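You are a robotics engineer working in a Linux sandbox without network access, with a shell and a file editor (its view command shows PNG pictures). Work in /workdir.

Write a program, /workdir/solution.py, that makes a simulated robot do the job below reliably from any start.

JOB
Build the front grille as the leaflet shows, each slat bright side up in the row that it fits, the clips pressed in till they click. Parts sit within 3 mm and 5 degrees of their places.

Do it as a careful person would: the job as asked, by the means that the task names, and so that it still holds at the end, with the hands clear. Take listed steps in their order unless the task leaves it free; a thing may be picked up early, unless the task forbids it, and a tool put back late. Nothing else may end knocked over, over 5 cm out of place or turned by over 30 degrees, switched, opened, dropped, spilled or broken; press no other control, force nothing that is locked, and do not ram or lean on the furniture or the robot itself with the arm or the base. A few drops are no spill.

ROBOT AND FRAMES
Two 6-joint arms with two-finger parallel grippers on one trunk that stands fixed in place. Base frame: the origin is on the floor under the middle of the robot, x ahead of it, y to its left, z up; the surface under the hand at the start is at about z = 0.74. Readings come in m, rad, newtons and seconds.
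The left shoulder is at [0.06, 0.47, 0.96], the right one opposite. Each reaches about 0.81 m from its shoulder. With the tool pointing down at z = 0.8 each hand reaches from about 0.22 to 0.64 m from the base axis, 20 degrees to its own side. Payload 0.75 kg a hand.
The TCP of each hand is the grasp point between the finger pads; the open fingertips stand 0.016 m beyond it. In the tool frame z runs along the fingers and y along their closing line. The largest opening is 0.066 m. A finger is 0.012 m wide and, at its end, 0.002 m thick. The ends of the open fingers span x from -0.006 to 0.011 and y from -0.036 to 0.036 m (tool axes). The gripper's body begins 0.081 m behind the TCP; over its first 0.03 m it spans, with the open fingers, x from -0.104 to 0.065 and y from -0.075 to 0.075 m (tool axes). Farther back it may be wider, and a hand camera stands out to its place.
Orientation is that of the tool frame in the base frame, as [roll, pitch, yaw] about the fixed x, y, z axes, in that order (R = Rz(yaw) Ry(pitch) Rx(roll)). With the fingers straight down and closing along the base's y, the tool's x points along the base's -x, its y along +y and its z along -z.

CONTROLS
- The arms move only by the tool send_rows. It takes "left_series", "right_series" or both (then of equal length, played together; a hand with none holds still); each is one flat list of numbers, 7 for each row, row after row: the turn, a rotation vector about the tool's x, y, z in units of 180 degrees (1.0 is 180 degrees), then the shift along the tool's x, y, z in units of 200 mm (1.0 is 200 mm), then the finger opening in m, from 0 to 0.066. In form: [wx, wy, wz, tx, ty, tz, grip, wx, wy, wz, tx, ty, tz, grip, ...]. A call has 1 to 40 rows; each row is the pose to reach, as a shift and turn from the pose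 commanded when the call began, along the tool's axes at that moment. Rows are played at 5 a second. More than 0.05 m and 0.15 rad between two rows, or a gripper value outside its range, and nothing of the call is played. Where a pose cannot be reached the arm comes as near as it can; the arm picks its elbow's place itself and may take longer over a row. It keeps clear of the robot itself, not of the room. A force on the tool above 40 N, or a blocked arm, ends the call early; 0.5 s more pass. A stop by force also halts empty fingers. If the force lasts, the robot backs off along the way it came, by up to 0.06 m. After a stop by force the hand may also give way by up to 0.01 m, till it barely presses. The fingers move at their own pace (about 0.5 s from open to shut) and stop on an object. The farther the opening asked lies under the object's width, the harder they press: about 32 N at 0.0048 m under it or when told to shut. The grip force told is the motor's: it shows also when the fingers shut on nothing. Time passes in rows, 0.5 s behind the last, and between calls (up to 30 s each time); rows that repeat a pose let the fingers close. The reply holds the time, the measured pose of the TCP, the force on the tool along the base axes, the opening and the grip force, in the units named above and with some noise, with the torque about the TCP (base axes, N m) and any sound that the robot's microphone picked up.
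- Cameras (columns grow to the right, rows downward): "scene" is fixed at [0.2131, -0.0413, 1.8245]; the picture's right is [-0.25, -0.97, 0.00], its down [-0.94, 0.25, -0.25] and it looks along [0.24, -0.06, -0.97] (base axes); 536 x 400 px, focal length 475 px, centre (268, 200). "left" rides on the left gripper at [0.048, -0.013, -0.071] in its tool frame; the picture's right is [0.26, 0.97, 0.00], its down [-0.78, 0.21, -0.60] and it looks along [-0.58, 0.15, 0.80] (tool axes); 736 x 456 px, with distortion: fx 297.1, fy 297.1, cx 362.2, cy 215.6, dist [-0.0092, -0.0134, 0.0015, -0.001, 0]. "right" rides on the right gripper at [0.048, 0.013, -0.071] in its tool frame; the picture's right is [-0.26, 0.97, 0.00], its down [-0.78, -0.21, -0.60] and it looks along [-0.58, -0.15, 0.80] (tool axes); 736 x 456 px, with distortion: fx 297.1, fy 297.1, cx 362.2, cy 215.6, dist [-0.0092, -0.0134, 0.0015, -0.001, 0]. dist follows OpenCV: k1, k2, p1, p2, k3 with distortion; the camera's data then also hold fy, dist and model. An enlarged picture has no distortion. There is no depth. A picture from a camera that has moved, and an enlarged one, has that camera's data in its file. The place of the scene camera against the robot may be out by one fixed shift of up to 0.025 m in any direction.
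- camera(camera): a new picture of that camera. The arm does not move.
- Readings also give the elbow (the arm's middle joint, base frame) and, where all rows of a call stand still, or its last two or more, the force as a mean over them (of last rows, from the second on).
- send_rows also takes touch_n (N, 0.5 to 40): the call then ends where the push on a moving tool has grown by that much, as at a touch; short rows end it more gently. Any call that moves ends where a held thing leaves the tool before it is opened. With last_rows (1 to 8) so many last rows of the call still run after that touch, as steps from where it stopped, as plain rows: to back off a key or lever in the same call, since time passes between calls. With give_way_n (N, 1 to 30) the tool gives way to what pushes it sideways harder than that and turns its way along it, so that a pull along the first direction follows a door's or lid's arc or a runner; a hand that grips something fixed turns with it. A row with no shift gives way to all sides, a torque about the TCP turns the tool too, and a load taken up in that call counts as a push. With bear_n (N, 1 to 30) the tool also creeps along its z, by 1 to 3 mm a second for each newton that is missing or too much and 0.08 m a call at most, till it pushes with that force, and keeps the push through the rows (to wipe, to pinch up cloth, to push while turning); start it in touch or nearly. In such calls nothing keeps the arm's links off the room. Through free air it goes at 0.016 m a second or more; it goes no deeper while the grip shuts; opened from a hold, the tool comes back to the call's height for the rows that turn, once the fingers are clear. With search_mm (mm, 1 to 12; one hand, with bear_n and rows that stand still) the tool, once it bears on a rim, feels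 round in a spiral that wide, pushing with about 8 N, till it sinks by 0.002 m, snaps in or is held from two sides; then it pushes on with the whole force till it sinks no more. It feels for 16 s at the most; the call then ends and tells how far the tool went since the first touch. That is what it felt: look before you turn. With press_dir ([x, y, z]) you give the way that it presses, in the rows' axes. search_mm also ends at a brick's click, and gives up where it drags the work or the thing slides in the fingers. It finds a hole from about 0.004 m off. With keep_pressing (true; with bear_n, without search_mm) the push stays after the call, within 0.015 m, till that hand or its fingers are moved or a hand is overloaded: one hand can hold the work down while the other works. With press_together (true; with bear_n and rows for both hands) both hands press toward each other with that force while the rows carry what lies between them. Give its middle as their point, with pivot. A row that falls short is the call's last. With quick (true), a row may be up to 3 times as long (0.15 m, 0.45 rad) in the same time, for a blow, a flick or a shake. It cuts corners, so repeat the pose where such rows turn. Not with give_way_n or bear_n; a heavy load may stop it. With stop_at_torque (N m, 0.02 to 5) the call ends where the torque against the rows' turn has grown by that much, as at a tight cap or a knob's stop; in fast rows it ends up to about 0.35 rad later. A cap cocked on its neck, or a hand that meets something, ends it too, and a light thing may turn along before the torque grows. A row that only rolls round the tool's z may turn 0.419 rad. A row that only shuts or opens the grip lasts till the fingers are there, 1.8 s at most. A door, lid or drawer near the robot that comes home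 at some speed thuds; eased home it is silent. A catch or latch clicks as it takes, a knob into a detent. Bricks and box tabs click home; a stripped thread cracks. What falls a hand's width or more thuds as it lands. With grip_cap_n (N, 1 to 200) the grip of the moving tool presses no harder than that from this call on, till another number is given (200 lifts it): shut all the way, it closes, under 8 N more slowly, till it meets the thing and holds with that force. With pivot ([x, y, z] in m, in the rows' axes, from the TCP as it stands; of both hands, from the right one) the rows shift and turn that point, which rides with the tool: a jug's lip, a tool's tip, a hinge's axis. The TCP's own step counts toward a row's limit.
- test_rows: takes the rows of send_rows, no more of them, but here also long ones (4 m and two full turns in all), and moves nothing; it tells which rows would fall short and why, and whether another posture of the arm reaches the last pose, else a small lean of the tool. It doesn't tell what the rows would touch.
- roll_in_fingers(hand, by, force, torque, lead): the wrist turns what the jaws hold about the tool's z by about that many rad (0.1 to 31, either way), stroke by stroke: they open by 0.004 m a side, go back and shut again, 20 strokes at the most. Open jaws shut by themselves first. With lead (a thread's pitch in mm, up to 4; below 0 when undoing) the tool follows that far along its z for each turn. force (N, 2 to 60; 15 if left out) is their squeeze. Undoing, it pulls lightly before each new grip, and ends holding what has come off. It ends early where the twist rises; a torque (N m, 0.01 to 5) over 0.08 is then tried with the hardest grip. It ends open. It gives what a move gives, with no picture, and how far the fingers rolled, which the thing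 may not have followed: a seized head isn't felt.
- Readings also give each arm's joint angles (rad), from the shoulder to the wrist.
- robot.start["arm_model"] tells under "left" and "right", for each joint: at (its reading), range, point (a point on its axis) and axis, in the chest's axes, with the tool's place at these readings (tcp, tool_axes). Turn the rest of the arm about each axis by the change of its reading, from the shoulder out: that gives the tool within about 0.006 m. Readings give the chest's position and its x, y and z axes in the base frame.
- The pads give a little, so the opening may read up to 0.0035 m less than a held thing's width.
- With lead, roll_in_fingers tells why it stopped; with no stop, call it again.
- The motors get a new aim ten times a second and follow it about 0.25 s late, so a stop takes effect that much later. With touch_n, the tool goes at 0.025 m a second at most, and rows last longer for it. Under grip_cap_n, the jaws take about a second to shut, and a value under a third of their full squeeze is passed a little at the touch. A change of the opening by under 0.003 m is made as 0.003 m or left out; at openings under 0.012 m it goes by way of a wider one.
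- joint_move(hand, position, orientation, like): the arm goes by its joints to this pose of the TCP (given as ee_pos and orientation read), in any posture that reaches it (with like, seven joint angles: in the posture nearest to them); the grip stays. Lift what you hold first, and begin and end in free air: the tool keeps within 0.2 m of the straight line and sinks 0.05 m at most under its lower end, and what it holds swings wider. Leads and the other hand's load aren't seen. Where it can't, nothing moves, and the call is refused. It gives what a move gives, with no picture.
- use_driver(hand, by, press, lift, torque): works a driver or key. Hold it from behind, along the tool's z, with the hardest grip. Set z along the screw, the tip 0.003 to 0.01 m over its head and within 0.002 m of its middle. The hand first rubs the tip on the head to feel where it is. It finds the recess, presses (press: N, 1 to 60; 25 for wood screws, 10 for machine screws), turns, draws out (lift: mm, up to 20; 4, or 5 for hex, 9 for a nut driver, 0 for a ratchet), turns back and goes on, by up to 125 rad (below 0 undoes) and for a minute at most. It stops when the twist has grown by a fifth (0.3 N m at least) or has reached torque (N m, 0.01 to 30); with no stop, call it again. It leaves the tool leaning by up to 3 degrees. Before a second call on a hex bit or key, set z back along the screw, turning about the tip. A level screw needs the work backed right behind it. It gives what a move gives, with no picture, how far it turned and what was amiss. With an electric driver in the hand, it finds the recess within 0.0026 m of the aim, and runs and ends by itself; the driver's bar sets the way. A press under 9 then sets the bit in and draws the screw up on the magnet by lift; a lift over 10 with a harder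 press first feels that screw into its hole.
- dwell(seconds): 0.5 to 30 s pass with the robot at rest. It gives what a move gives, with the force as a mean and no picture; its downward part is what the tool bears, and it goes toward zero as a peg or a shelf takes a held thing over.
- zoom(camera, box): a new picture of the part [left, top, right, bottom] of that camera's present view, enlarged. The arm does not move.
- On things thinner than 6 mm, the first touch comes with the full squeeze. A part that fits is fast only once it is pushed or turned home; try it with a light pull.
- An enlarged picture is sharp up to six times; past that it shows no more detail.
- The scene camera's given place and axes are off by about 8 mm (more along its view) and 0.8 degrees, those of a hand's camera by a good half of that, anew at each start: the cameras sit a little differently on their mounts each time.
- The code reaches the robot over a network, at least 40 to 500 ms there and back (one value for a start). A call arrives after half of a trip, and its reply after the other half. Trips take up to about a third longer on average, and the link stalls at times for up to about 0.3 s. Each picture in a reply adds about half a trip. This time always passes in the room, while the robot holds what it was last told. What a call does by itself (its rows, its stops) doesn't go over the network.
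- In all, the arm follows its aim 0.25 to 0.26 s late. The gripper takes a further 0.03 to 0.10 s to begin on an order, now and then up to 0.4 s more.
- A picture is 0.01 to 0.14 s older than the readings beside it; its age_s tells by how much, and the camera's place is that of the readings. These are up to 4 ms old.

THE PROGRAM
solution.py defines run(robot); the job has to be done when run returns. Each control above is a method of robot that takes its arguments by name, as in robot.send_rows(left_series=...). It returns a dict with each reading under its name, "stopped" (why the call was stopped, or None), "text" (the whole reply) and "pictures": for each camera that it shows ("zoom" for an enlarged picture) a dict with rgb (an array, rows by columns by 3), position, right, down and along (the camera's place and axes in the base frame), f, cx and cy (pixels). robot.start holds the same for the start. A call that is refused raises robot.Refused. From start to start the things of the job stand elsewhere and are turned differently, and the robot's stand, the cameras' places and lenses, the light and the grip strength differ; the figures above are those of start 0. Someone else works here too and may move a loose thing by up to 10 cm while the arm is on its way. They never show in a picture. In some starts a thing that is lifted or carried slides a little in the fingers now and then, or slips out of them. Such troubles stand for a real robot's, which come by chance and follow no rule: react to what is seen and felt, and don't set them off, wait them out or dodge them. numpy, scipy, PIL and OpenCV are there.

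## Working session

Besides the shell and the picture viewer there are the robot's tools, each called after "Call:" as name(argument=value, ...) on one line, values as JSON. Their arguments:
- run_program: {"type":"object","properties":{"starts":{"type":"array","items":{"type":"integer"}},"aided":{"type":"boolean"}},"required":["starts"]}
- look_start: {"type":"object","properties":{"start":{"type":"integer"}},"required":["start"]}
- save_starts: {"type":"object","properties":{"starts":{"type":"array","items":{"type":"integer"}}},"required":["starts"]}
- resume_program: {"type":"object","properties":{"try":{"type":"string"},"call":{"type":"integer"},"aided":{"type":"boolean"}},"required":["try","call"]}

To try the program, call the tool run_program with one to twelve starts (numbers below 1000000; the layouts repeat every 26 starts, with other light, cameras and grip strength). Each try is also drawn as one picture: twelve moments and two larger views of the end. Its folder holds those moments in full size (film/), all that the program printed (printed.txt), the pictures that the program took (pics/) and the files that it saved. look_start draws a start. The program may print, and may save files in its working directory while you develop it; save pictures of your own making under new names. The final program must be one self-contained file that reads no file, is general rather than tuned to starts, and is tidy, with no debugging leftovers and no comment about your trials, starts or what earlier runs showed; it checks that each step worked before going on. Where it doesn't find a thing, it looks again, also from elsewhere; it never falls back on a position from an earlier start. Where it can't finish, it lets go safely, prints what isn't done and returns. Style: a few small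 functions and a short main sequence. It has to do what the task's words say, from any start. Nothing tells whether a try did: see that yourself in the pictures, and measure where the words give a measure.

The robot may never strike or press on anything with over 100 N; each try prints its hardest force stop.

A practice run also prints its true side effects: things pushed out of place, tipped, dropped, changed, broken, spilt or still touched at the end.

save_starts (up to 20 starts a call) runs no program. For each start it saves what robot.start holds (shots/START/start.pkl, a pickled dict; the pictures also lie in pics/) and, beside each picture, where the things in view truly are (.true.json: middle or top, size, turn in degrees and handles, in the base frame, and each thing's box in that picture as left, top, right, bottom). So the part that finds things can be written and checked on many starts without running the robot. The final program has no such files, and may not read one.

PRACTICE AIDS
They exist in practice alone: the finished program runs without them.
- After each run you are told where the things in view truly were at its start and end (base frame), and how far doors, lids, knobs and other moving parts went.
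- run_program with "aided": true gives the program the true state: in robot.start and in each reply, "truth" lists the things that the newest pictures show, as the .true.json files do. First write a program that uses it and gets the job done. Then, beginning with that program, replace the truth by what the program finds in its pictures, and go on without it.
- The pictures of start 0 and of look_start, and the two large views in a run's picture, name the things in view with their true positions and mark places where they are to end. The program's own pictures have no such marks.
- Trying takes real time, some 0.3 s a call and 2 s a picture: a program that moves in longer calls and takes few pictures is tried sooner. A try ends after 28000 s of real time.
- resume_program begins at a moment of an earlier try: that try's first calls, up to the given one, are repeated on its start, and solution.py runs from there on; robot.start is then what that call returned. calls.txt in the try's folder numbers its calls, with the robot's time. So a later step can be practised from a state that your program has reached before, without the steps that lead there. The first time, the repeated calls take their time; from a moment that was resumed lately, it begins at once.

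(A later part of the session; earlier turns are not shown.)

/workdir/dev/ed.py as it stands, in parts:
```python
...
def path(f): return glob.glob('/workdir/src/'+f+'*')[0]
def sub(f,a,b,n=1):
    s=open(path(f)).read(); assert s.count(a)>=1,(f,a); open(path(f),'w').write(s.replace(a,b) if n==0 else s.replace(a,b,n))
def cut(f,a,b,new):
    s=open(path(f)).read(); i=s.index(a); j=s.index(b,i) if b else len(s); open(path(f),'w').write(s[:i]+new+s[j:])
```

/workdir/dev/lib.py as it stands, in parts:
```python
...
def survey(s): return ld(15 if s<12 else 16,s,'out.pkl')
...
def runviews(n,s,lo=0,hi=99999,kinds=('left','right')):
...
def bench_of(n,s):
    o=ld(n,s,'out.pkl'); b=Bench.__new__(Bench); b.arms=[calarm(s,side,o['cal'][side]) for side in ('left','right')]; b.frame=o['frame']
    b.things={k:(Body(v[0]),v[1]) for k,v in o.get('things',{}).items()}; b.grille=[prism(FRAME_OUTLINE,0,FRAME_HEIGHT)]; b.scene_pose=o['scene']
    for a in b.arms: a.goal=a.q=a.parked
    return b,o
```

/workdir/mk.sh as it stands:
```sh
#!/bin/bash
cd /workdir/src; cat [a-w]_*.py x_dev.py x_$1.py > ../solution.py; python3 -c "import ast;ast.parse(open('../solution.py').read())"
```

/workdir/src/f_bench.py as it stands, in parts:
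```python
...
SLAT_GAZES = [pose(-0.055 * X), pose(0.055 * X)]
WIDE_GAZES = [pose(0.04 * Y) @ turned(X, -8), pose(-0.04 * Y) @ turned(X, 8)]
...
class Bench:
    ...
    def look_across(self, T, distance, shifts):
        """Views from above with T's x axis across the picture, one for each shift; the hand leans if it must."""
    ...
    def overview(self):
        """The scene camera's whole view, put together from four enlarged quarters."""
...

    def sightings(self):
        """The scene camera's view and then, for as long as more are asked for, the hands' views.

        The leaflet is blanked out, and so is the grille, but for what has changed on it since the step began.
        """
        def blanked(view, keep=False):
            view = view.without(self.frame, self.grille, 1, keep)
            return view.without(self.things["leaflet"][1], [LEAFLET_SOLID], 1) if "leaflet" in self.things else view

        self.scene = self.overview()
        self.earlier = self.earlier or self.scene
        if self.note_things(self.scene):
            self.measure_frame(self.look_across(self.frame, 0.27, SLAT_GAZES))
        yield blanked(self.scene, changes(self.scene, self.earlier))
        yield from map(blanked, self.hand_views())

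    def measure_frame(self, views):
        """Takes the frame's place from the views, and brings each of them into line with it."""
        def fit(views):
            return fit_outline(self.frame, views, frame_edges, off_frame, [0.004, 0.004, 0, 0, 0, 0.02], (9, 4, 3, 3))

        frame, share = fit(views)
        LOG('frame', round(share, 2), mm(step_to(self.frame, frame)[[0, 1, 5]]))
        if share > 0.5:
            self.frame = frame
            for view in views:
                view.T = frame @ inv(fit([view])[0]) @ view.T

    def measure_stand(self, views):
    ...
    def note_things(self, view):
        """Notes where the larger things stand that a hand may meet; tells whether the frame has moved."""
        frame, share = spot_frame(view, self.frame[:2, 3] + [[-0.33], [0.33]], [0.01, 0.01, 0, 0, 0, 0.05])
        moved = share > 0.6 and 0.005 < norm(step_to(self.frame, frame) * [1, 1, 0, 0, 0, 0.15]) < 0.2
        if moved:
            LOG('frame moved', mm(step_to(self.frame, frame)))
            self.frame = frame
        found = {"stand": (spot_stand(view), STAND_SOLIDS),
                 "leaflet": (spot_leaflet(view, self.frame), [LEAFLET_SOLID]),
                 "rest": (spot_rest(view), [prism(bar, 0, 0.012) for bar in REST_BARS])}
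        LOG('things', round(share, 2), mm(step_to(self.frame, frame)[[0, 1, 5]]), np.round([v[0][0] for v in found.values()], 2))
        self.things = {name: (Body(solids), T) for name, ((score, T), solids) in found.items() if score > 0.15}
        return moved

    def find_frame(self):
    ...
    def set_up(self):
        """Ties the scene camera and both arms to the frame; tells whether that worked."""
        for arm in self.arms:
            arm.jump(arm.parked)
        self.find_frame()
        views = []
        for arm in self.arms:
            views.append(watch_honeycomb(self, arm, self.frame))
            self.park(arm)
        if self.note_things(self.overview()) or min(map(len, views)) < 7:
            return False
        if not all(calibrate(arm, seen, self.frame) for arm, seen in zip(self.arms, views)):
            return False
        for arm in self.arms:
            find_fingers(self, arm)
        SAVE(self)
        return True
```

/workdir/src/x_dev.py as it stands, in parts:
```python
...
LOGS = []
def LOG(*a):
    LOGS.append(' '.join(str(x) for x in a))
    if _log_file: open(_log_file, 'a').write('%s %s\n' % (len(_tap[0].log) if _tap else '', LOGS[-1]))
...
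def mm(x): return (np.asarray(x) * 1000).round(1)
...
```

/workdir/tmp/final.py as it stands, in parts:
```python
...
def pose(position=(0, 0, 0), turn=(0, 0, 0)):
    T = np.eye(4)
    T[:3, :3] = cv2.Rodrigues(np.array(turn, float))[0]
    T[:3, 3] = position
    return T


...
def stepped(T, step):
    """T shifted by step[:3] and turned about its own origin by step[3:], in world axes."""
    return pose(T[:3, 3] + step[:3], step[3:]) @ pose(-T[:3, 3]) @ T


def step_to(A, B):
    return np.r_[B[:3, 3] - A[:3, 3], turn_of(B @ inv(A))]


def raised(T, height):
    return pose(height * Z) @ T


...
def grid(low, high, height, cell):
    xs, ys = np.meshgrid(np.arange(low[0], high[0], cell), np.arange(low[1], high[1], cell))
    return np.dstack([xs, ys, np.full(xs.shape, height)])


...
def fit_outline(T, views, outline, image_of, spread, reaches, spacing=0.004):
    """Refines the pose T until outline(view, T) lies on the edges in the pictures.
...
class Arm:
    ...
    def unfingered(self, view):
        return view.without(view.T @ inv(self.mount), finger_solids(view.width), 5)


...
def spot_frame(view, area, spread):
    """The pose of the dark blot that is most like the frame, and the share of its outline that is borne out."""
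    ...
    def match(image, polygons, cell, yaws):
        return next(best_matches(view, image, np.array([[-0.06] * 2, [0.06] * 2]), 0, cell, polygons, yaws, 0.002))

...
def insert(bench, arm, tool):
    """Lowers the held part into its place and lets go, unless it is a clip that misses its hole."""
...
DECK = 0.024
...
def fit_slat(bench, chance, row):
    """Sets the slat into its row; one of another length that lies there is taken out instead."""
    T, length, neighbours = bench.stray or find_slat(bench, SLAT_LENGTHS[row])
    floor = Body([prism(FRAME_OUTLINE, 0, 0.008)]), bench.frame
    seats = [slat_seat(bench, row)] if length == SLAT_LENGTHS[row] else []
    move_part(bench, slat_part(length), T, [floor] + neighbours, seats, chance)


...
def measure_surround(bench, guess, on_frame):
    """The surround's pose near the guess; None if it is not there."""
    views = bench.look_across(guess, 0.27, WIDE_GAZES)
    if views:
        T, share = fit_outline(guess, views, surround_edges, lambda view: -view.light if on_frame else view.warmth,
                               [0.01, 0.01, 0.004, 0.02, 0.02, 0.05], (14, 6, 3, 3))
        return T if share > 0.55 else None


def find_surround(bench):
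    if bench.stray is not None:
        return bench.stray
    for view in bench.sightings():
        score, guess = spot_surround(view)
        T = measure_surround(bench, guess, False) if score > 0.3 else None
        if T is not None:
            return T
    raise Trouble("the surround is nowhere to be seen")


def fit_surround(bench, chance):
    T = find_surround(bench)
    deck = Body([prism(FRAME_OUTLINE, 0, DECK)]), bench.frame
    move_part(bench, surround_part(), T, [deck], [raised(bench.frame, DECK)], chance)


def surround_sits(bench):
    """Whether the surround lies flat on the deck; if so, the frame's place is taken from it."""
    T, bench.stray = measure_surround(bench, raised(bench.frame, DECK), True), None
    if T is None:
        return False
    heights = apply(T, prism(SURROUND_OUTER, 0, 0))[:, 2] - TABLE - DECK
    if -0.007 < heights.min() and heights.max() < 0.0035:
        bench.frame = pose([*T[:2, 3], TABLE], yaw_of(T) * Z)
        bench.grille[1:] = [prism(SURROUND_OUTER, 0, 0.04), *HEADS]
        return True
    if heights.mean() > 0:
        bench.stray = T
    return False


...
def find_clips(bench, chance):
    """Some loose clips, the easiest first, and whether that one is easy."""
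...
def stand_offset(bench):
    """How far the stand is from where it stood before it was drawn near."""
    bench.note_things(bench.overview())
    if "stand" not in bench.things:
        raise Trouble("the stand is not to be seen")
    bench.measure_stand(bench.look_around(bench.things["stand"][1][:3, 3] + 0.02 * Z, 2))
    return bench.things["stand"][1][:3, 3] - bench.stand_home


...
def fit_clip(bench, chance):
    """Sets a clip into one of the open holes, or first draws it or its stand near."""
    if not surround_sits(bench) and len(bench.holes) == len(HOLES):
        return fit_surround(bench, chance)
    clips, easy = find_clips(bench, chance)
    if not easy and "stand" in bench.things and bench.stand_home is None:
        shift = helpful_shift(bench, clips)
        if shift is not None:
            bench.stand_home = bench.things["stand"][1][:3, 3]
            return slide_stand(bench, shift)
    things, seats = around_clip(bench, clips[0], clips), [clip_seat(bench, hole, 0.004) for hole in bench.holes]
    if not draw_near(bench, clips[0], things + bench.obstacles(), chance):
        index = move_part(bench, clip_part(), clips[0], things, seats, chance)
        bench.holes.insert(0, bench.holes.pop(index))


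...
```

```bash
cd /workdir; python3 - <<'E'
import sys; sys.path.insert(0,'dev')
from ed import *
sub('f_','''        self.scene = self.overview()
        self.earlier = self.earlier or self.scene
        if self.note_things(self.scene):
            self.measure_frame(self.look_across(self.frame, 0.27, SLAT_GAZES))
        yield blanked''','''        yield blanked''')
sub('f_','''    def sightings(self):
        """The scene camera's view and then''','''    def survey(self):
        """Takes a new overview; where it shows the bare frame elsewhere, the hands decide where that is."""
        self.scene = self.overview()
        self.earlier = self.earlier or self.scene
        hint, moved = self.frame_hint(self.scene)
        if moved and len(self.grille) == 1:
            self.measure_frame(self.look_across(hint, 0.27, SLAT_GAZES), hint)
        self.note_things(self.scene)

    def sightings(self):
        """The last overview and then''')
sub('f_','''    def measure_frame(self, views):
        """Takes the frame's place from the views, and brings each of them into line with it."""
        def fit(views):
            return fit_outline(self.frame, views, frame_edges, off_frame, [0.004, 0.004, 0, 0, 0, 0.02], (9, 4, 3, 3))

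        frame, share = fit(views)
''','''    def frame_hint(self, view):
        """The frame's rough pose in an overview, and whether that is clearly not the known one."""
        hint, share = spot_frame(view, self.frame[:2, 3] + [[-0.33], [0.33]], [0.01, 0.01, 0, 0, 0, 0.05])
        LOG('hint', round(share, 2), mm(step_to(self.frame, hint)[[0, 1, 5]]))
        return hint, share > 0.6 and 0.005 < norm(step_to(self.frame, hint) * [1, 1, 0, 0, 0, 0.15]) < 0.2

    def measure_frame(self, views, *hints):
        """Takes the frame's place from the views, and brings each of them into line with it."""
        def fit(T, views):
            return fit_outline(T, views, frame_edges, off_frame, [0.004, 0.004, 0, 0, 0, 0.02], (9, 4, 3, 3))

        frame, share = max((fit(T, views) for T in (self.frame, *hints)), key=lambda option: option[1])
''')
sub('f_','''        if share > 0.5:
            self.frame = frame
            for view in views:
                view.T = frame @ inv(fit([view])[0]) @ view.T
''','''        if share > 0.57:
            self.frame = frame
            for view in views:
                view.T = frame @ inv(fit(frame, [view])[0]) @ view.T
''')
cut('f_','''        """Notes where the larger things stand that a hand may meet; tells whether the frame has moved."""''','''        found = {"stand"''','''        """Notes where the larger things stand that a hand may meet."""
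''')
sub('f_',"        LOG('things', round(share, 2), mm(step_to(self.frame, frame)[[0, 1, 5]]), np.round","        LOG('things', np.round")
sub('f_',"if score > 0.15}\n        return moved\n","if score > 0.15}\n")
sub('f_',"        if self.note_things(self.overview()) or min(map(len, views)) < 7:\n","        scene = self.overview()\n        self.note_things(scene)\n        if self.frame_hint(scene)[1] or min(map(len, views)) < 7:\n")
sub('i_','''    T, length, neighbours = bench.stray or find_slat''','''    bench.survey()
    T, length, neighbours = bench.stray or find_slat''')
sub('i_','''    T = find_surround(bench)
''','''    bench.survey()
    T = find_surround(bench)
''')
sub('i_','''    clips, easy = find_clips(bench, chance)
''','''    bench.survey()
    clips, easy = find_clips(bench, chance)
''')
sub('i_',"    bench.note_things(bench.overview())\n","    bench.survey()\n")
cut('i_','''    views = bench.look_across(guess, 0.27, WIDE_GAZES)
    if views:''','''def find_surround''','''    def fit(shift):
        return fit_outline(pose(shift) @ guess, views, surround_edges, lambda view: -view.light if on_frame else view.warmth,
                           [0.01, 0.01, 0.004, 0.02, 0.02, 0.05], (14, 6, 3, 3))

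    views = bench.look_across(guess, 0.27, WIDE_GAZES)
    for shifts in ([0 * Z], grid([-0.028] * 2, [0.03] * 2, 0, 0.014).reshape(-1, 3)) if views else ():
        T, share = max(map(fit, shifts), key=lambda option: option[1])
        LOG('surround', round(share, 2), mm(step_to(guess, T)))
        if share > 0.6:
            return T


''')
sub('i_','''True), None
    if T is None:
        return False
''','''True), None
    if T is None:
        T = measure_surround(bench, raised(bench.frame_hint(bench.overview())[0], DECK), True)
    if T is None:
        return False
''')
E
cat dev/ed.py; sed -n '/def survey/,/def find_frame/p' src/f_bench.py; sed -n '/^def measure_surround/,/^def around_clip/p' src/i_job.py; python3 dev/final.py tmp/final.py
```

```text
import glob
def path(f): return glob.glob('/workdir/src/'+f+'*')[0]
def sub(f,a,b,n=1):
    s=open(path(f)).read(); assert s.count(a)>=1,(f,a); open(path(f),'w').write(s.replace(a,b) if n==0 else s.replace(a,b,n))
def cut(f,a,b,new):
    s=open(path(f)).read(); i=s.index(a); j=s.index(b,i) if b else len(s); open(path(f),'w').write(s[:i]+new+s[j:])
    def survey(self):
        """Takes a new overview; where it shows the bare frame elsewhere, the hands decide where that is."""
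        self.scene = self.overview()
        self.earlier = self.earlier or self.scene
        hint, moved = self.frame_hint(self.scene)
        if moved and len(self.grille) == 1:
            self.measure_frame(self.look_across(hint, 0.27, SLAT_GAZES), hint)
        self.note_things(self.scene)

    def sightings(self):
        """The last overview and then, for as long as more are asked for, the hands' views.

        The leaflet is blanked out, and so is the grille, but for what has changed on it since the step began.
        """
        def blanked(view, keep=False):
            view = view.without(self.frame, self.grille, 1, keep)
            return view.without(self.things["leaflet"][1], [LEAFLET_SOLID], 1) if "leaflet" in self.things else view

        yield blanked(self.scene, changes(self.scene, self.earlier))
        yield from map(blanked, self.hand_views())

    def frame_hint(self, view):
        """The frame's rough pose in an overview, and whether that is clearly not the known one."""
        hint, share = spot_frame(view, self.frame[:2, 3] + [[-0.33], [0.33]], [0.01, 0.01, 0, 0, 0, 0.05])
        LOG('hint', round(share, 2), mm(step_to(self.frame, hint)[[0, 1, 5]]))
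        return hint, share > 0.6 and 0.005 < norm(step_to(self.frame, hint) * [1, 1, 0, 0, 0, 0.15]) < 0.2

    def measure_frame(self, views, *hints):
        """Takes the frame's place from the views, and brings each of them into line with it."""
        def fit(T, views):
            return fit_outline(T, views, frame_edges, off_frame, [0.004, 0.004, 0, 0, 0, 0.02], (9, 4, 3, 3))

        frame, share = max((fit(T, views) for T in (self.frame, *hints)), key=lambda option: option[1])
        LOG('frame', round(share, 2), mm(step_to(self.frame, frame)[[0, 1, 5]]))
        if share > 0.57:
            self.frame = frame
            for view in views:
                view.T = frame @ inv(fit(frame, [view])[0]) @ view.T

    def measure_stand(self, views):
        if "stand" in self.things:
            body, T = self.things["stand"]
            self.things["stand"] = body, fit_stand(views, T, 9)

    def note_things(self, view):
        """Notes where the larger things stand that a hand may meet."""
        found = {"stand": (spot_stand(view), STAND_SOLIDS),
                 "leaflet": (spot_leaflet(view, self.frame), [LEAFLET_SOLID]),
                 "rest": (spot_rest(view), [prism(bar, 0, 0.012) for bar in REST_BARS])}
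        LOG('things', np.round([v[0][0] for v in found.values()], 2))
        self.things = {name: (Body(solids), T) for name, ((score, T), solids) in found.items() if score > 0.15}

    def find_frame(self):
def measure_surround(bench, guess, on_frame):
    """The surround's pose near the guess; None if it is not there."""
    def fit(shift):
        return fit_outline(pose(shift) @ guess, views, surround_edges, lambda view: -view.light if on_frame else view.warmth,
                           [0.01, 0.01, 0.004, 0.02, 0.02, 0.05], (14, 6, 3, 3))

    views = bench.look_across(guess, 0.27, WIDE_GAZES)
    for shifts in ([0 * Z], grid([-0.028] * 2, [0.03] * 2, 0, 0.014).reshape(-1, 3)) if views else ():
        T, share = max(map(fit, shifts), key=lambda option: option[1])
        LOG('surround', round(share, 2), mm(step_to(guess, T)))
        if share > 0.6:
            return T


def find_surround(bench):
    if bench.stray is not None:
        return bench.stray
    for view in bench.sightings():
        score, guess = spot_surround(view)
        T = measure_surround(bench, guess, False) if score > 0.3 else None
        if T is not None:
            return T
    raise Trouble("the surround is nowhere to be seen")


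def fit_surround(bench, chance):
    bench.survey()
    T = find_surround(bench)
    deck = Body([prism(FRAME_OUTLINE, 0, DECK)]), bench.frame
    move_part(bench, surround_part(), T, [deck], [raised(bench.frame, DECK)], chance)


def surround_sits(bench):
    """Whether the surround lies flat on the deck; if so, the frame's place is taken from it."""
    T, bench.stray = measure_surround(bench, raised(bench.frame, DECK), True), None
    if T is None:
        T = measure_surround(bench, raised(bench.frame_hint(bench.overview())[0], DECK), True)
    if T is None:
        return False
    heights = apply(T, prism(SURROUND_OUTER, 0, 0))[:, 2] - TABLE - DECK
    LOG('SEATED', mm(heights[:4]))
    if -0.007 < heights.min() and heights.max() < 0.0035:
        bench.frame = pose([*T[:2, 3], TABLE], yaw_of(T) * Z)
        bench.grille[1:] = [prism(SURROUND_OUTER, 0, 0.04), *HEADS]
        return True
    if heights.mean() > 0:
        bench.stray = T
    return False


def around_clip(bench, T, clips):
unused: []
undefined: []
1929 lines; 1 over 120
```

```bash
cd /workdir; python3 - <<'E'
import sys; sys.path.insert(0,'dev')
from ed import *
sub('i_','''    def fit(shift):
        return fit_outline(pose(shift) @ guess, views, surround_edges, lambda view: -view.light if on_frame else view.warmth,
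                           [0.01, 0.01, 0.004, 0.02, 0.02, 0.05], (14, 6, 3, 3))
''','''    def off_surround(view):
        return -view.light if on_frame else view.warmth

    def fit(shift):
        spread = [0.01, 0.01, 0.004, 0.02, 0.02, 0.05]
        return fit_outline(pose(shift) @ guess, views, surround_edges, off_surround, spread, (14, 6, 3, 3))
''')
E
python3 dev/final.py tmp/final.py
cat > dev/m75.py <<'E'
from m49 import *
import re
rng=np.random.default_rng(1)
for n,s in eval(sys.argv[1]):
    b,o=bench_of(n,s); L=[l.split(None,2) for l in open(rd(n,s)+'/log.txt') if re.match(r'\d+ \S+ ',l)]
    bare=[int(c) for c,k,r in L if k=='frame' and r[0].isdigit()]; first=next(int(c) for c,k,r in L if k=='=====' and 'surround' in r); bare=[c for c in bare if c<=first][-1]
    cov=next(int(c) for c,k,r in L if k=='=====' and 'clip 2' in r or k=='=====' and 'clip 1 1' in r); cov=next(int(c) for c,k,r in L if k=='surround' and int(c)>cov)
    def views(c):
        vs=runviews(n,s,c-6,c)[0][-2:]; return [b.arms[v.side=='right'].unfingered(v) for v in vs]
    def m(vs,T):
        b.look_across=lambda *a:vs; t=time.time(); R=measure_surround(b,T,True); return R,LOGS[-1].split()[1],round(time.time()-t,1)
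    G=raised(b.frame,DECK); out=[s,'bare',m(views(bare),G)[1:]]; vs=views(cov); R,sh,_=m(vs,G); out+=['cov',sh]
    for _ in range(3):
        d=np.r_[rng.uniform(-0.03,0.03,2),0,0,0,rng.uniform(-0.03,0.03)]; S,sh,t=m(vs,stepped(R,d)); out+=[mm(d[:2]).round(),sh,None if S is None else mm(norm(step_to(R,S)[:3]))]
    print(*out,flush=True)
E
cd dev; (timeout 550 python3 m75.py "[(64,s) for s in (1023,1024,1025,1026,1027,1028,1029,1032)]+[(67,1055)]" > ../tmp/a.txt 2>&1 &); timeout 550 python3 m75.py "[(65,s) for s in (1033,1034,1035,1036,1037,1038,1039,1040)]+[(67,1056)]" | tr -s ' '; sleep 15; cat ../tmp/a.txt | tr -s ' '
```

```text
unused: []
undefined: []
1932 lines; 0 over 120
1033 bare ('0.86', 0.0) cov 0.79 [ 1. 27.] 0.79 0.0 [ 27. -11.] 0.79 0.0 [20. -5.] 0.79 0.0
1034 bare ('0.82', 0.1) cov 0.73 [-28. 15.] 0.73 0.0 [-10. 17.] 0.73 0.0 [ -3. -22.] 0.73 0.0
1035 bare ('0.82', 0.1) cov 0.73 [-18. -14.] 0.74 0.0 [-13. -1.] 0.74 0.0 [28. 14.] 0.74 0.0
1036 bare ('0.84', 2.1) cov 0.72 [-13. -20.] 0.72 0.0 [ 1. -23.] 0.72 0.0 [17. 7.] 0.73 0.0
1037 bare ('0.84', 0.1) cov 0.77 [-28. 2.] 0.77 0.0 [-26. 8.] 0.77 0.0 [ 6. -14.] 0.77 0.0
1038 bare ('0.85', 0.1) cov 0.74 [1. 1.] 0.74 0.0 [-21. 19.] 0.74 0.0 [ 17. -18.] 0.74 0.0
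1039 bare ('0.79', 0.1) cov 0.77 [-18. -25.] 0.77 0.0 [22. 23.] 0.77 0.0 [-14. -30.] 0.77 0.0
1040 bare ('0.83', 0.1) cov 0.76 [13. 20.] 0.76 0.0 [-17. 8.] 0.76 0.0 [ 28. -21.] 0.76 0.0
1056 bare ('0.85', 0.0) cov 0.76 [24. -5.] 0.76 0.0 [-28. 10.] 0.76 0.0 [20. 23.] 0.76 0.0
1023 bare ('0.76', 0.1) cov 0.78 [ 1. 27.] 0.78 0.0 [ 27. -11.] 0.78 0.0 [20. -5.] 0.78 0.0
1024 bare ('0.75', 0.1) cov 0.78 [-28. 15.] 0.78 0.0 [-10. 17.] 0.78 0.0 [ -3. -22.] 0.78 0.0
1025 bare ('0.81', 0.1) cov 0.77 [-18. -14.] 0.77 0.0 [-13. -1.] 0.77 0.0 [28. 14.] 0.77 0.0
1026 bare ('0.83', 0.1) cov 0.81 [-13. -20.] 0.81 0.0 [ 1. -23.] 0.81 0.0 [17. 7.] 0.81 0.0
1027 bare ('0.89', 0.1) cov 0.74 [-28. 2.] 0.74 0.0 [-26. 8.] 0.74 0.0 [ 6. -14.] 0.74 0.0
1028 bare ('0.86', 0.1) cov 0.75 [1. 1.] 0.75 0.0 [-21. 19.] 0.75 0.0 [ 17. -18.] 0.75 0.0
1029 bare ('0.79', 0.1) cov 0.67 [-18. -25.] 0.67 0.0 [22. 23.] 0.67 0.0 [-14. -30.] 0.67 0.0
1032 bare ('0.79', 0.1) cov 0.77 [13. 20.] 0.77 0.0 [-17. 8.] 0.77 0.0 [ 28. -21.] 0.77 0.0
1055 bare ('0.85', 0.1) cov 0.72 [24. -5.] 0.72 0.0 [-28. 10.] 0.73 0.0 [20. 23.] 0.72 0.0
```

```bash
cd /workdir/dev; python3 - <<'E'
s=open('m75.py').read()
i=s.index("    G=raised")
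s=s[:i]+'''    vs=views(bare); b.look_across=lambda *a:vs; F=b.frame; out=[s]
    for k in range(4):
        b.frame=stepped(F,np.r_[rng.uniform(-0.03,0.03,2),0,0,0,0]*(k>0)); b.overview=lambda:None; b.frame_hint=lambda v:(F,False)
        out+=[surround_sits(b),b.stray is not None,LOGS[-1][7:]]
    print(*out,flush=True)
'''
open('m76.py','w').write(s)
E
timeout 550 python3 m76.py "[(64,s) for s in (1023,1024,1025,1026,1027,1028,1029,1032)]+[(67,1055),(67,1056)]+[(65,s) for s in (1033,1034,1035,1036,1037,1038,1039,1040)]" | tr -s ' ' | sed 's/False/F/g'
```

```text
1023 F F [-16.8 -16.2 -17.9 -18.3] F F [-16.8 -16.2 -17.9 -18.3] F F [-16.8 -16.2 -17.9 -18.3] F F [-16.8 -16.2 -17.9 -18.3]
1024 F F [-16.5 -16. -17.9 -18.3] F F [-16.5 -16. -17.9 -18.3] F F [-16.5 -16. -17.9 -18.3] F F [-16.5 -16. -17.9 -18.3]
1025 F F [-15.1 -15.8 -18.7 -18.1] F F [-15.1 -15.9 -18.7 -18.1] F F [-15.1 -15.9 -18.7 -18.1] F F [-15.7 -15.9 -16.8 -16.7]
1026 F F [-15.7 -15.4 -18. -18.3] F F [-15.7 -15.4 -18. -18.3] F F [-15.7 -15.4 -18. -18.3] F F [-15.6 -16. -16.5 -16.2]
1027 F F [-15.4 -16.2 -18.5 -17.8] F F [-14.5 -16.5 -17.9 -16.3] F F [-15.4 -16.2 -18.5 -17.8] F F [-16.6 -16.5 -15.3 -15.4]
1028 F F [-17.7 -16.5 -17.7 -18.6] F F [-17.6 -16.5 -17.7 -18.6] F F [-17.7 -16.5 -17.6 -18.6] F F [-17.7 -16.5 -17.6 -18.6]
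1029 F F [-15.8 -17.3 -18.6 -17.5] F F [-15.8 -17.3 -18.6 -17.5] F F [-15.8 -17.2 -18.6 -17.5] F F [-15.8 -17.3 -18.6 -17.5]
1032 F F [-16.8 -14.8 -16.7 -18.3] F F [-16.8 -14.8 -16.7 -18.3] F F [-16.8 -14.7 -16.7 -18.3] F F [-16.7 -14.6 -16.7 -18.3]
1055 F F [-16.7 -17.5 -18.5 -17.9] F F [-16.7 -17.4 -18.5 -17.9] F F [-16.7 -17.4 -18.5 -17.9] F F [-16.7 -17.5 -18.5 -17.9]
1056 F F [-15.6 -15.5 -18.2 -18.2] F F [-15.2 -16.4 -17. -16.1] F F [-15.6 -15.5 -18.2 -18.2] F F [-15.6 -15.5 -18.2 -18.3]
1033 F F [-17. -16.2 -17.4 -18.1] F F [-17.1 -16.1 -17.3 -18.1] F F [-17. -16.1 -17.4 -18.1] F F [-17. -16.1 -17.4 -18.1]
1034 F F [-15.8 -15. -17.6 -18.3] F F [-15.8 -15. -17.6 -18.3] F F [-15.8 -15. -17.6 -18.2] F F [-15.8 -15. -17.6 -18.2]
1035 F F [-16.1 -16.4 -18.1 -17.8] F F [-16.1 -16.4 -18.1 -17.9] F F [-16.1 -16.4 -18.1 -17.9] F F [-16.1 -16.4 -18.1 -17.8]
1036 F F [-17.6 -16.1 -17.3 -18.5] F F [-17.5 -16.1 -17.3 -18.4] F F [-17.4 -16. -17.3 -18.5] F F [-17.5 -16. -17.3 -18.5]
1037 F F [-15.5 -15.6 -18.4 -18.4] F F [-15.5 -15.6 -18.4 -18.4] F F [-15.5 -15.6 -18.4 -18.4] F F [-15.5 -15.6 -18.4 -18.4]
1038 F F [-17. -16. -17.4 -18.2] F F [-17.1 -15.9 -17.2 -18.2] F F [-17.1 -15.9 -17.3 -18.2] F F [-17. -16. -17.4 -18.2]
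1039 F F [-16.9 -16.4 -17.7 -18. ] F F [-16.9 -16.4 -17.7 -18. ] F F [-16.9 -16.3 -17.6 -18.1] F F [-16.9 -16.4 -17.7 -18. ]
1040 F F [-15.9 -16.4 -17.9 -17.6] F F [-15.9 -16.4 -17.9 -17.6] F F [-15.9 -16.4 -17.9 -17.6] F F [-15.9 -16.4 -17.9 -17.6]
```

```bash
cd /workdir && ./mk.sh full && wc -l solution.py && python3 -c "import ast;ast.parse(open('solution.py').read())" && cat src/f_bench.py
```

```text
1997 solution.py
# ---------------------------------------------------------------- moving about

LIFT = 0.07
DETOURS = [(0, 0), (0.04, 0.01), (0.08, 0.04), (0.14, 0.02), (0.06, 0.1), (0.14, 0.1), (0.2, 0.15), (0.25, 0.12)]
TABLE_TOP = Body([box([-1, -2, 0], [2, 2, TABLE])])
PLATFORM = Body([box([-1, -2, 0], [0.19, 2, 0.9])])
SLAT_GAZES = [pose(-0.055 * X), pose(0.055 * X)]
WIDE_GAZES = [pose(0.04 * Y) @ turned(X, -8), pose(-0.04 * Y) @ turned(X, 8)]
GAP_GAZES = [turned(Y, tilt) for tilt in (-25, 0, 25)]
HAND_BOXES = np.array([[[-20, -76, -98], [20, 76, -70]], [[-40, -30, -200], [32, 30, -88]],
                       [[18, -26, -92], [65, 26, -68]], [[-118, -27, -137], [-38, 27, -92]]]) / 1000


@lru_cache(maxsize=None)
def hand_body(width):
    return Body(finger_solids(width) + [box(*corners) for corners in HAND_BOXES])


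def carried(arm, T):
    """The hand at T and what it holds, each with its pose."""
    return [(hand_body(round(arm.width, 3)), T)] + ([(arm.load.body, T @ inv(arm.grasp.pose))] if arm.load else [])


def gaps(bodies, things):
    return np.array([min(gap(*body, *thing) for body in bodies) for thing in things])


class Bench:
    """Both arms, the cameras, and the things on the table, each a body with its pose."""

    def __init__(self, robot):
        self.robot, self.things = robot, {}
        self.arms = [Arm(robot, side) for side in ("left", "right")]
        self.scene_pose = camera_pose(robot.start["pictures"]["scene"])
        self.frame, self.grille = None, [prism(FRAME_OUTLINE, 0, FRAME_HEIGHT)]
        self.scene = self.earlier = self.stray = self.stand_home = None
        self.holes, self.earlier_clicks = list(HOLES), 0

    def other(self, arm):
        return self.arms[arm is self.arms[0]]

    def clicks(self):
        return sum(arm.clicks for arm in self.arms)

    def obstacles(self):
        return [*self.things.values(), (PLATFORM, np.eye(4))]

    def walls(self):
        """What a hand in transit has to keep clear of: everything low counts as a raised table."""
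        leaflet = [self.things["leaflet"]] if "leaflet" in self.things else []
        return [(TABLE_TOP, pose(0.04 * Z)), (PLATFORM, np.eye(4))] + leaflet

    def travel(self, arm, q):
        """Takes the arm to q, by a higher and nearer way where the straight one is not free."""
        if q is None:
            raise Trouble(f"a pose is out of the {arm.side} arm's reach")
        if arm.lost:
            with contextlib.suppress(self.robot.Refused):
                arm.jump(arm.goal)
        things = self.walls() + carried(self.other(arm), self.other(arm).tool())
        ends = [arm.tool(arm.goal), arm.tool(q)]
        needed = np.min([gaps(carried(arm, T), things) for T in ends], axis=0).clip(max=0.025) - 0.002
        best = -0.012, None
        for rise, back in DETOURS:
            vias = [arm.solve(pose(rise * Z + back * unit((arm.shoulder - T[:3, 3]) * [1, 1, 0])) @ T) for T in ends]
            stops = [arm.goal] + [via for via in vias if via is not None and rise] + [q]
            path = [row for a, b in zip(stops, stops[1:]) for row in arm.swing(a, b)]
            spare = min((gaps(carried(arm, arm.tool(row)), things) - needed).min() for row in path)
            best = max(best, (spare, path), key=lambda option: option[0])
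            if spare >= 0:
                break
        if best[1] is None:
            raise Trouble(f"there is no free way for the {arm.side} arm")
        if not arm.follow(best[1]):
            raise Trouble(f"the {arm.side} arm was stopped: {arm.reply['stopped']}")

    def park(self, *arms):
        for arm in arms:
            if norm(arm.goal - arm.parked) > 0.01:
                self.travel(arm, arm.parked)

    def eye_posture(self, arm, eye, gaze):
        """The posture in which the camera is at eye, whose z axis lies this far off the fingers' way."""
        return arm.solve(eye @ DOWN @ turned(Y, gaze) @ pose(-arm.mount[:3, 3]))

    def is_free(self, arm, q):
        return gaps([(hand_body(OPEN), arm.tool(q))], self.walls()).min() > 0.012

    def look_from(self, arm, q):
        self.park(self.other(arm))
        arm.grip = OPEN
        self.travel(arm, q)
        arm.rest()
        return arm.unfingered(arm.look())

    def look_across(self, T, distance, shifts):
        """Views from above with T's x axis across the picture, one for each shift; the hand leans if it must."""
        point = T[:3, 3]
        arms = sorted(self.arms, key=lambda arm: norm(arm.shoulder - point))
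        for lean, arm in itertools.product(np.arange(0, 0.8, 0.07), arms):
            above = pose(point, lean * unit(np.cross(point - arm.shoulder, Z))) @ pose(turn=yaw_of(T) * Z)
            paths = [[self.eye_posture(arm, above @ shift @ turned(Z, spin) @ pose(distance * Z), 15)
                      for shift in shifts] for spin in (90, -90)]
            paths = [path for path in paths if all(q is not None and self.is_free(arm, q) for q in path)]
            if paths:
                return [self.look_from(arm, q) for q in min(paths, key=lambda path: abs(path[0][5] - arm.goal[5]))]
        LOG('cannot look at', point)
        return []

    def look_around(self, point, count=3):
        """Close views of a point, from directions that differ as much as the arms allow."""
        def cost(option):
            arm, q, way, strain = option
            likeness = sum(max(0, 0.55 - norm(way - other)) for _, _, other, _ in chosen)
            effort = (arm is not chosen[-1][0]) + 0.15 * norm(q - chosen[-1][1]) if chosen else 0
            return strain + 12 * likeness + effort

        options, chosen, grille = [], [], Body(self.grille)
        for arm, tilt, way, spin, gaze in itertools.product(
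                self.arms, (17, 30, 42), range(0, 360, 30), range(0, 360, 45), (15, 33)):
            eye = pose(point) @ turned(Z, way) @ turned(Y, tilt) @ turned(Z, spin) @ pose(0.17 * Z)
            q = self.eye_posture(arm, eye, gaze)
            if q is not None:
                hidden = max(0, 0.006 - grille.distance(apply(inv(self.frame), np.linspace(point, eye[:3, 3], 30))))
                options.append((arm, q, eye[:3, 2], tilt / 20 + gaze / 40 + 5 * max(0, 0.9 - q[2]) + 400 * hidden))
        for _ in range(count):
            chosen += itertools.islice((option for option in sorted(options, key=cost) if self.is_free(*option[:2])), 1)
        LOG('around', *['%s %s %.1f %.2f;' % (a.side[0], w.round(2), s, q[2]) for a, q, w, s in chosen])
        return [self.look_from(arm, q) for arm, q, _, _ in sorted(chosen, key=lambda option: option[0].side)]

    def side_views(self, arm):
        """Enlarged views by the scene camera of the fingers from the side, against the bare table."""
        scene, options = self.scene, []
        points = grid([0.36, -0.6], [0.53, 0.61], TABLE + 0.19, 0.08).reshape(-1, 3)
        around = scene.project(points[:, None] + grid([-0.05] * 2, [0.05] * 2, 0, 0.005).reshape(-1, 3))
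        clutter = np.nan_to_num(scene.sample(blackness(scene), around), nan=1).mean(axis=1)
        for (point, share), spin, side in itertools.product(zip(points, clutter), range(0, 360, 20), (90, -90)):
            q = arm.solve(axes_along(point, scene.T[:3, 3] - point) @ turned(X, spin) @ turned(Z, side))
            if q is not None:
                options.append((10 * share ** 0.5 + 0.4 * norm(q - arm.goal) + 5 * max(0, q[4] - 1.5), q))
        self.park(self.other(arm))
        options.sort(key=lambda option: option[0])
        for _, q in options:
            if norm(q - arm.goal) > 0.6 and self.is_free(arm, q):
                self.travel(arm, q)
                arm.rest()
                size = np.array(scene.light.shape[::-1]) / 2
                middle = np.clip(scene.project(arm.tool()[:3, 3]) / 2, size / 11, size * 10 / 11)
                window = np.r_[middle - size / 12, middle + size / 12].round()
                yield View(self.robot.zoom(camera="scene", box=window.tolist())["pictures"]["zoom"], scene.T)

    def overview(self):
        """The scene camera's whole view, put together from four enlarged quarters."""
        self.park(*self.arms)
        height, width = (size // 2 for size in self.robot.start["pictures"]["scene"]["rgb"].shape[:2])
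        quarters = [self.robot.zoom(camera="scene", box=[x, y, x + width, y + height])["pictures"]["zoom"]
                    for y in (0, height) for x in (0, width)]
        a, b, c, d = (quarter["rgb"] for quarter in quarters)
        return View(dict(quarters[0], rgb=np.vstack([np.hstack([a, b]), np.hstack([c, d])])), self.scene_pose)

    def hand_views(self):
        """The hands' views of the table, one after the other, from its middle outward."""
        for y in sorted(np.arange(-0.6, 0.61, 0.12), key=abs):
            yield from self.look_across(pose([0.48, y, TABLE]), 0.33, [np.eye(4)])

    def survey(self):
        """Takes a new overview; where it shows the bare frame elsewhere, the hands decide where that is."""
        self.scene = self.overview()
        self.earlier = self.earlier or self.scene
        hint, moved = self.frame_hint(self.scene)
        if moved and len(self.grille) == 1:
            self.measure_frame(self.look_across(hint, 0.27, SLAT_GAZES), hint)
        self.note_things(self.scene)

    def sightings(self):
        """The last overview and then, for as long as more are asked for, the hands' views.

        The leaflet is blanked out, and so is the grille, but for what has changed on it since the step began.
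        """
        def blanked(view, keep=False):
            view = view.without(self.frame, self.grille, 1, keep)
            return view.without(self.things["leaflet"][1], [LEAFLET_SOLID], 1) if "leaflet" in self.things else view

        yield blanked(self.scene, changes(self.scene, self.earlier))
        yield from map(blanked, self.hand_views())

    def frame_hint(self, view):
        """The frame's rough pose in an overview, and whether that is clearly not the known one."""
        hint, share = spot_frame(view, self.frame[:2, 3] + [[-0.33], [0.33]], [0.01, 0.01, 0, 0, 0, 0.05])
        LOG('hint', round(share, 2), mm(step_to(self.frame, hint)[[0, 1, 5]]))
        return hint, share > 0.6 and 0.005 < norm(step_to(self.frame, hint) * [1, 1, 0, 0, 0, 0.15]) < 0.2

    def measure_frame(self, views, *hints):
        """Takes the frame's place from the views, and brings each of them into line with it."""
        def fit(T, views):
            return fit_outline(T, views, frame_edges, off_frame, [0.004, 0.004, 0, 0, 0, 0.02], (9, 4, 3, 3))

        frame, share = max((fit(T, views) for T in (self.frame, *hints)), key=lambda option: option[1])
        LOG('frame', round(share, 2), mm(step_to(self.frame, frame)[[0, 1, 5]]))
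        if share > 0.57:
            self.frame = frame
            for view in views:
                view.T = frame @ inv(fit(frame, [view])[0]) @ view.T

    def measure_stand(self, views):
        if "stand" in self.things:
            body, T = self.things["stand"]
            self.things["stand"] = body, fit_stand(views, T, 9)

    def note_things(self, view):
        """Notes where the larger things stand that a hand may meet."""
        found = {"stand": (spot_stand(view), STAND_SOLIDS),
                 "leaflet": (spot_leaflet(view, self.frame), [LEAFLET_SOLID]),
                 "rest": (spot_rest(view), [prism(bar, 0, 0.012) for bar in REST_BARS])}
        LOG('things', np.round([v[0][0] for v in found.values()], 2))
        self.things = {name: (Body(solids), T) for name, ((score, T), solids) in found.items() if score > 0.15}

    def find_frame(self):
        """Finds the frame, with the hands if need be, and corrects the pose of the camera that saw it."""
        scene = self.overview()
        for view in itertools.chain([scene], self.hand_views()):
            seen, share = spot_frame(view, AREA, [0.01, 0.01, 0.03, 0.01, 0.01, 0.05])
            LOG('find frame', round(share, 2), mm(seen[:3, 3]))
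            if share > 0.55:
                self.frame = pose([*seen[:2, 3], TABLE], yaw_of(seen) * Z)
                view.T = self.frame @ inv(seen) @ view.T
                self.scene_pose = scene.T
                return self.note_things(scene)
        raise Trouble("the frame is nowhere to be seen")

    def set_up(self):
        """Ties the scene camera and both arms to the frame; tells whether that worked."""
        for arm in self.arms:
            arm.jump(arm.parked)
        self.find_frame()
        views = []
        for arm in self.arms:
            views.append(watch_honeycomb(self, arm, self.frame))
            self.park(arm)
        scene = self.overview()
        self.note_things(scene)
        if self.frame_hint(scene)[1] or min(map(len, views)) < 7:
            return False
        if not all(calibrate(arm, seen, self.frame) for arm, seen in zip(self.arms, views)):
            return False
        for arm in self.arms:
            find_fingers(self, arm)
        SAVE(self)
        return True
```

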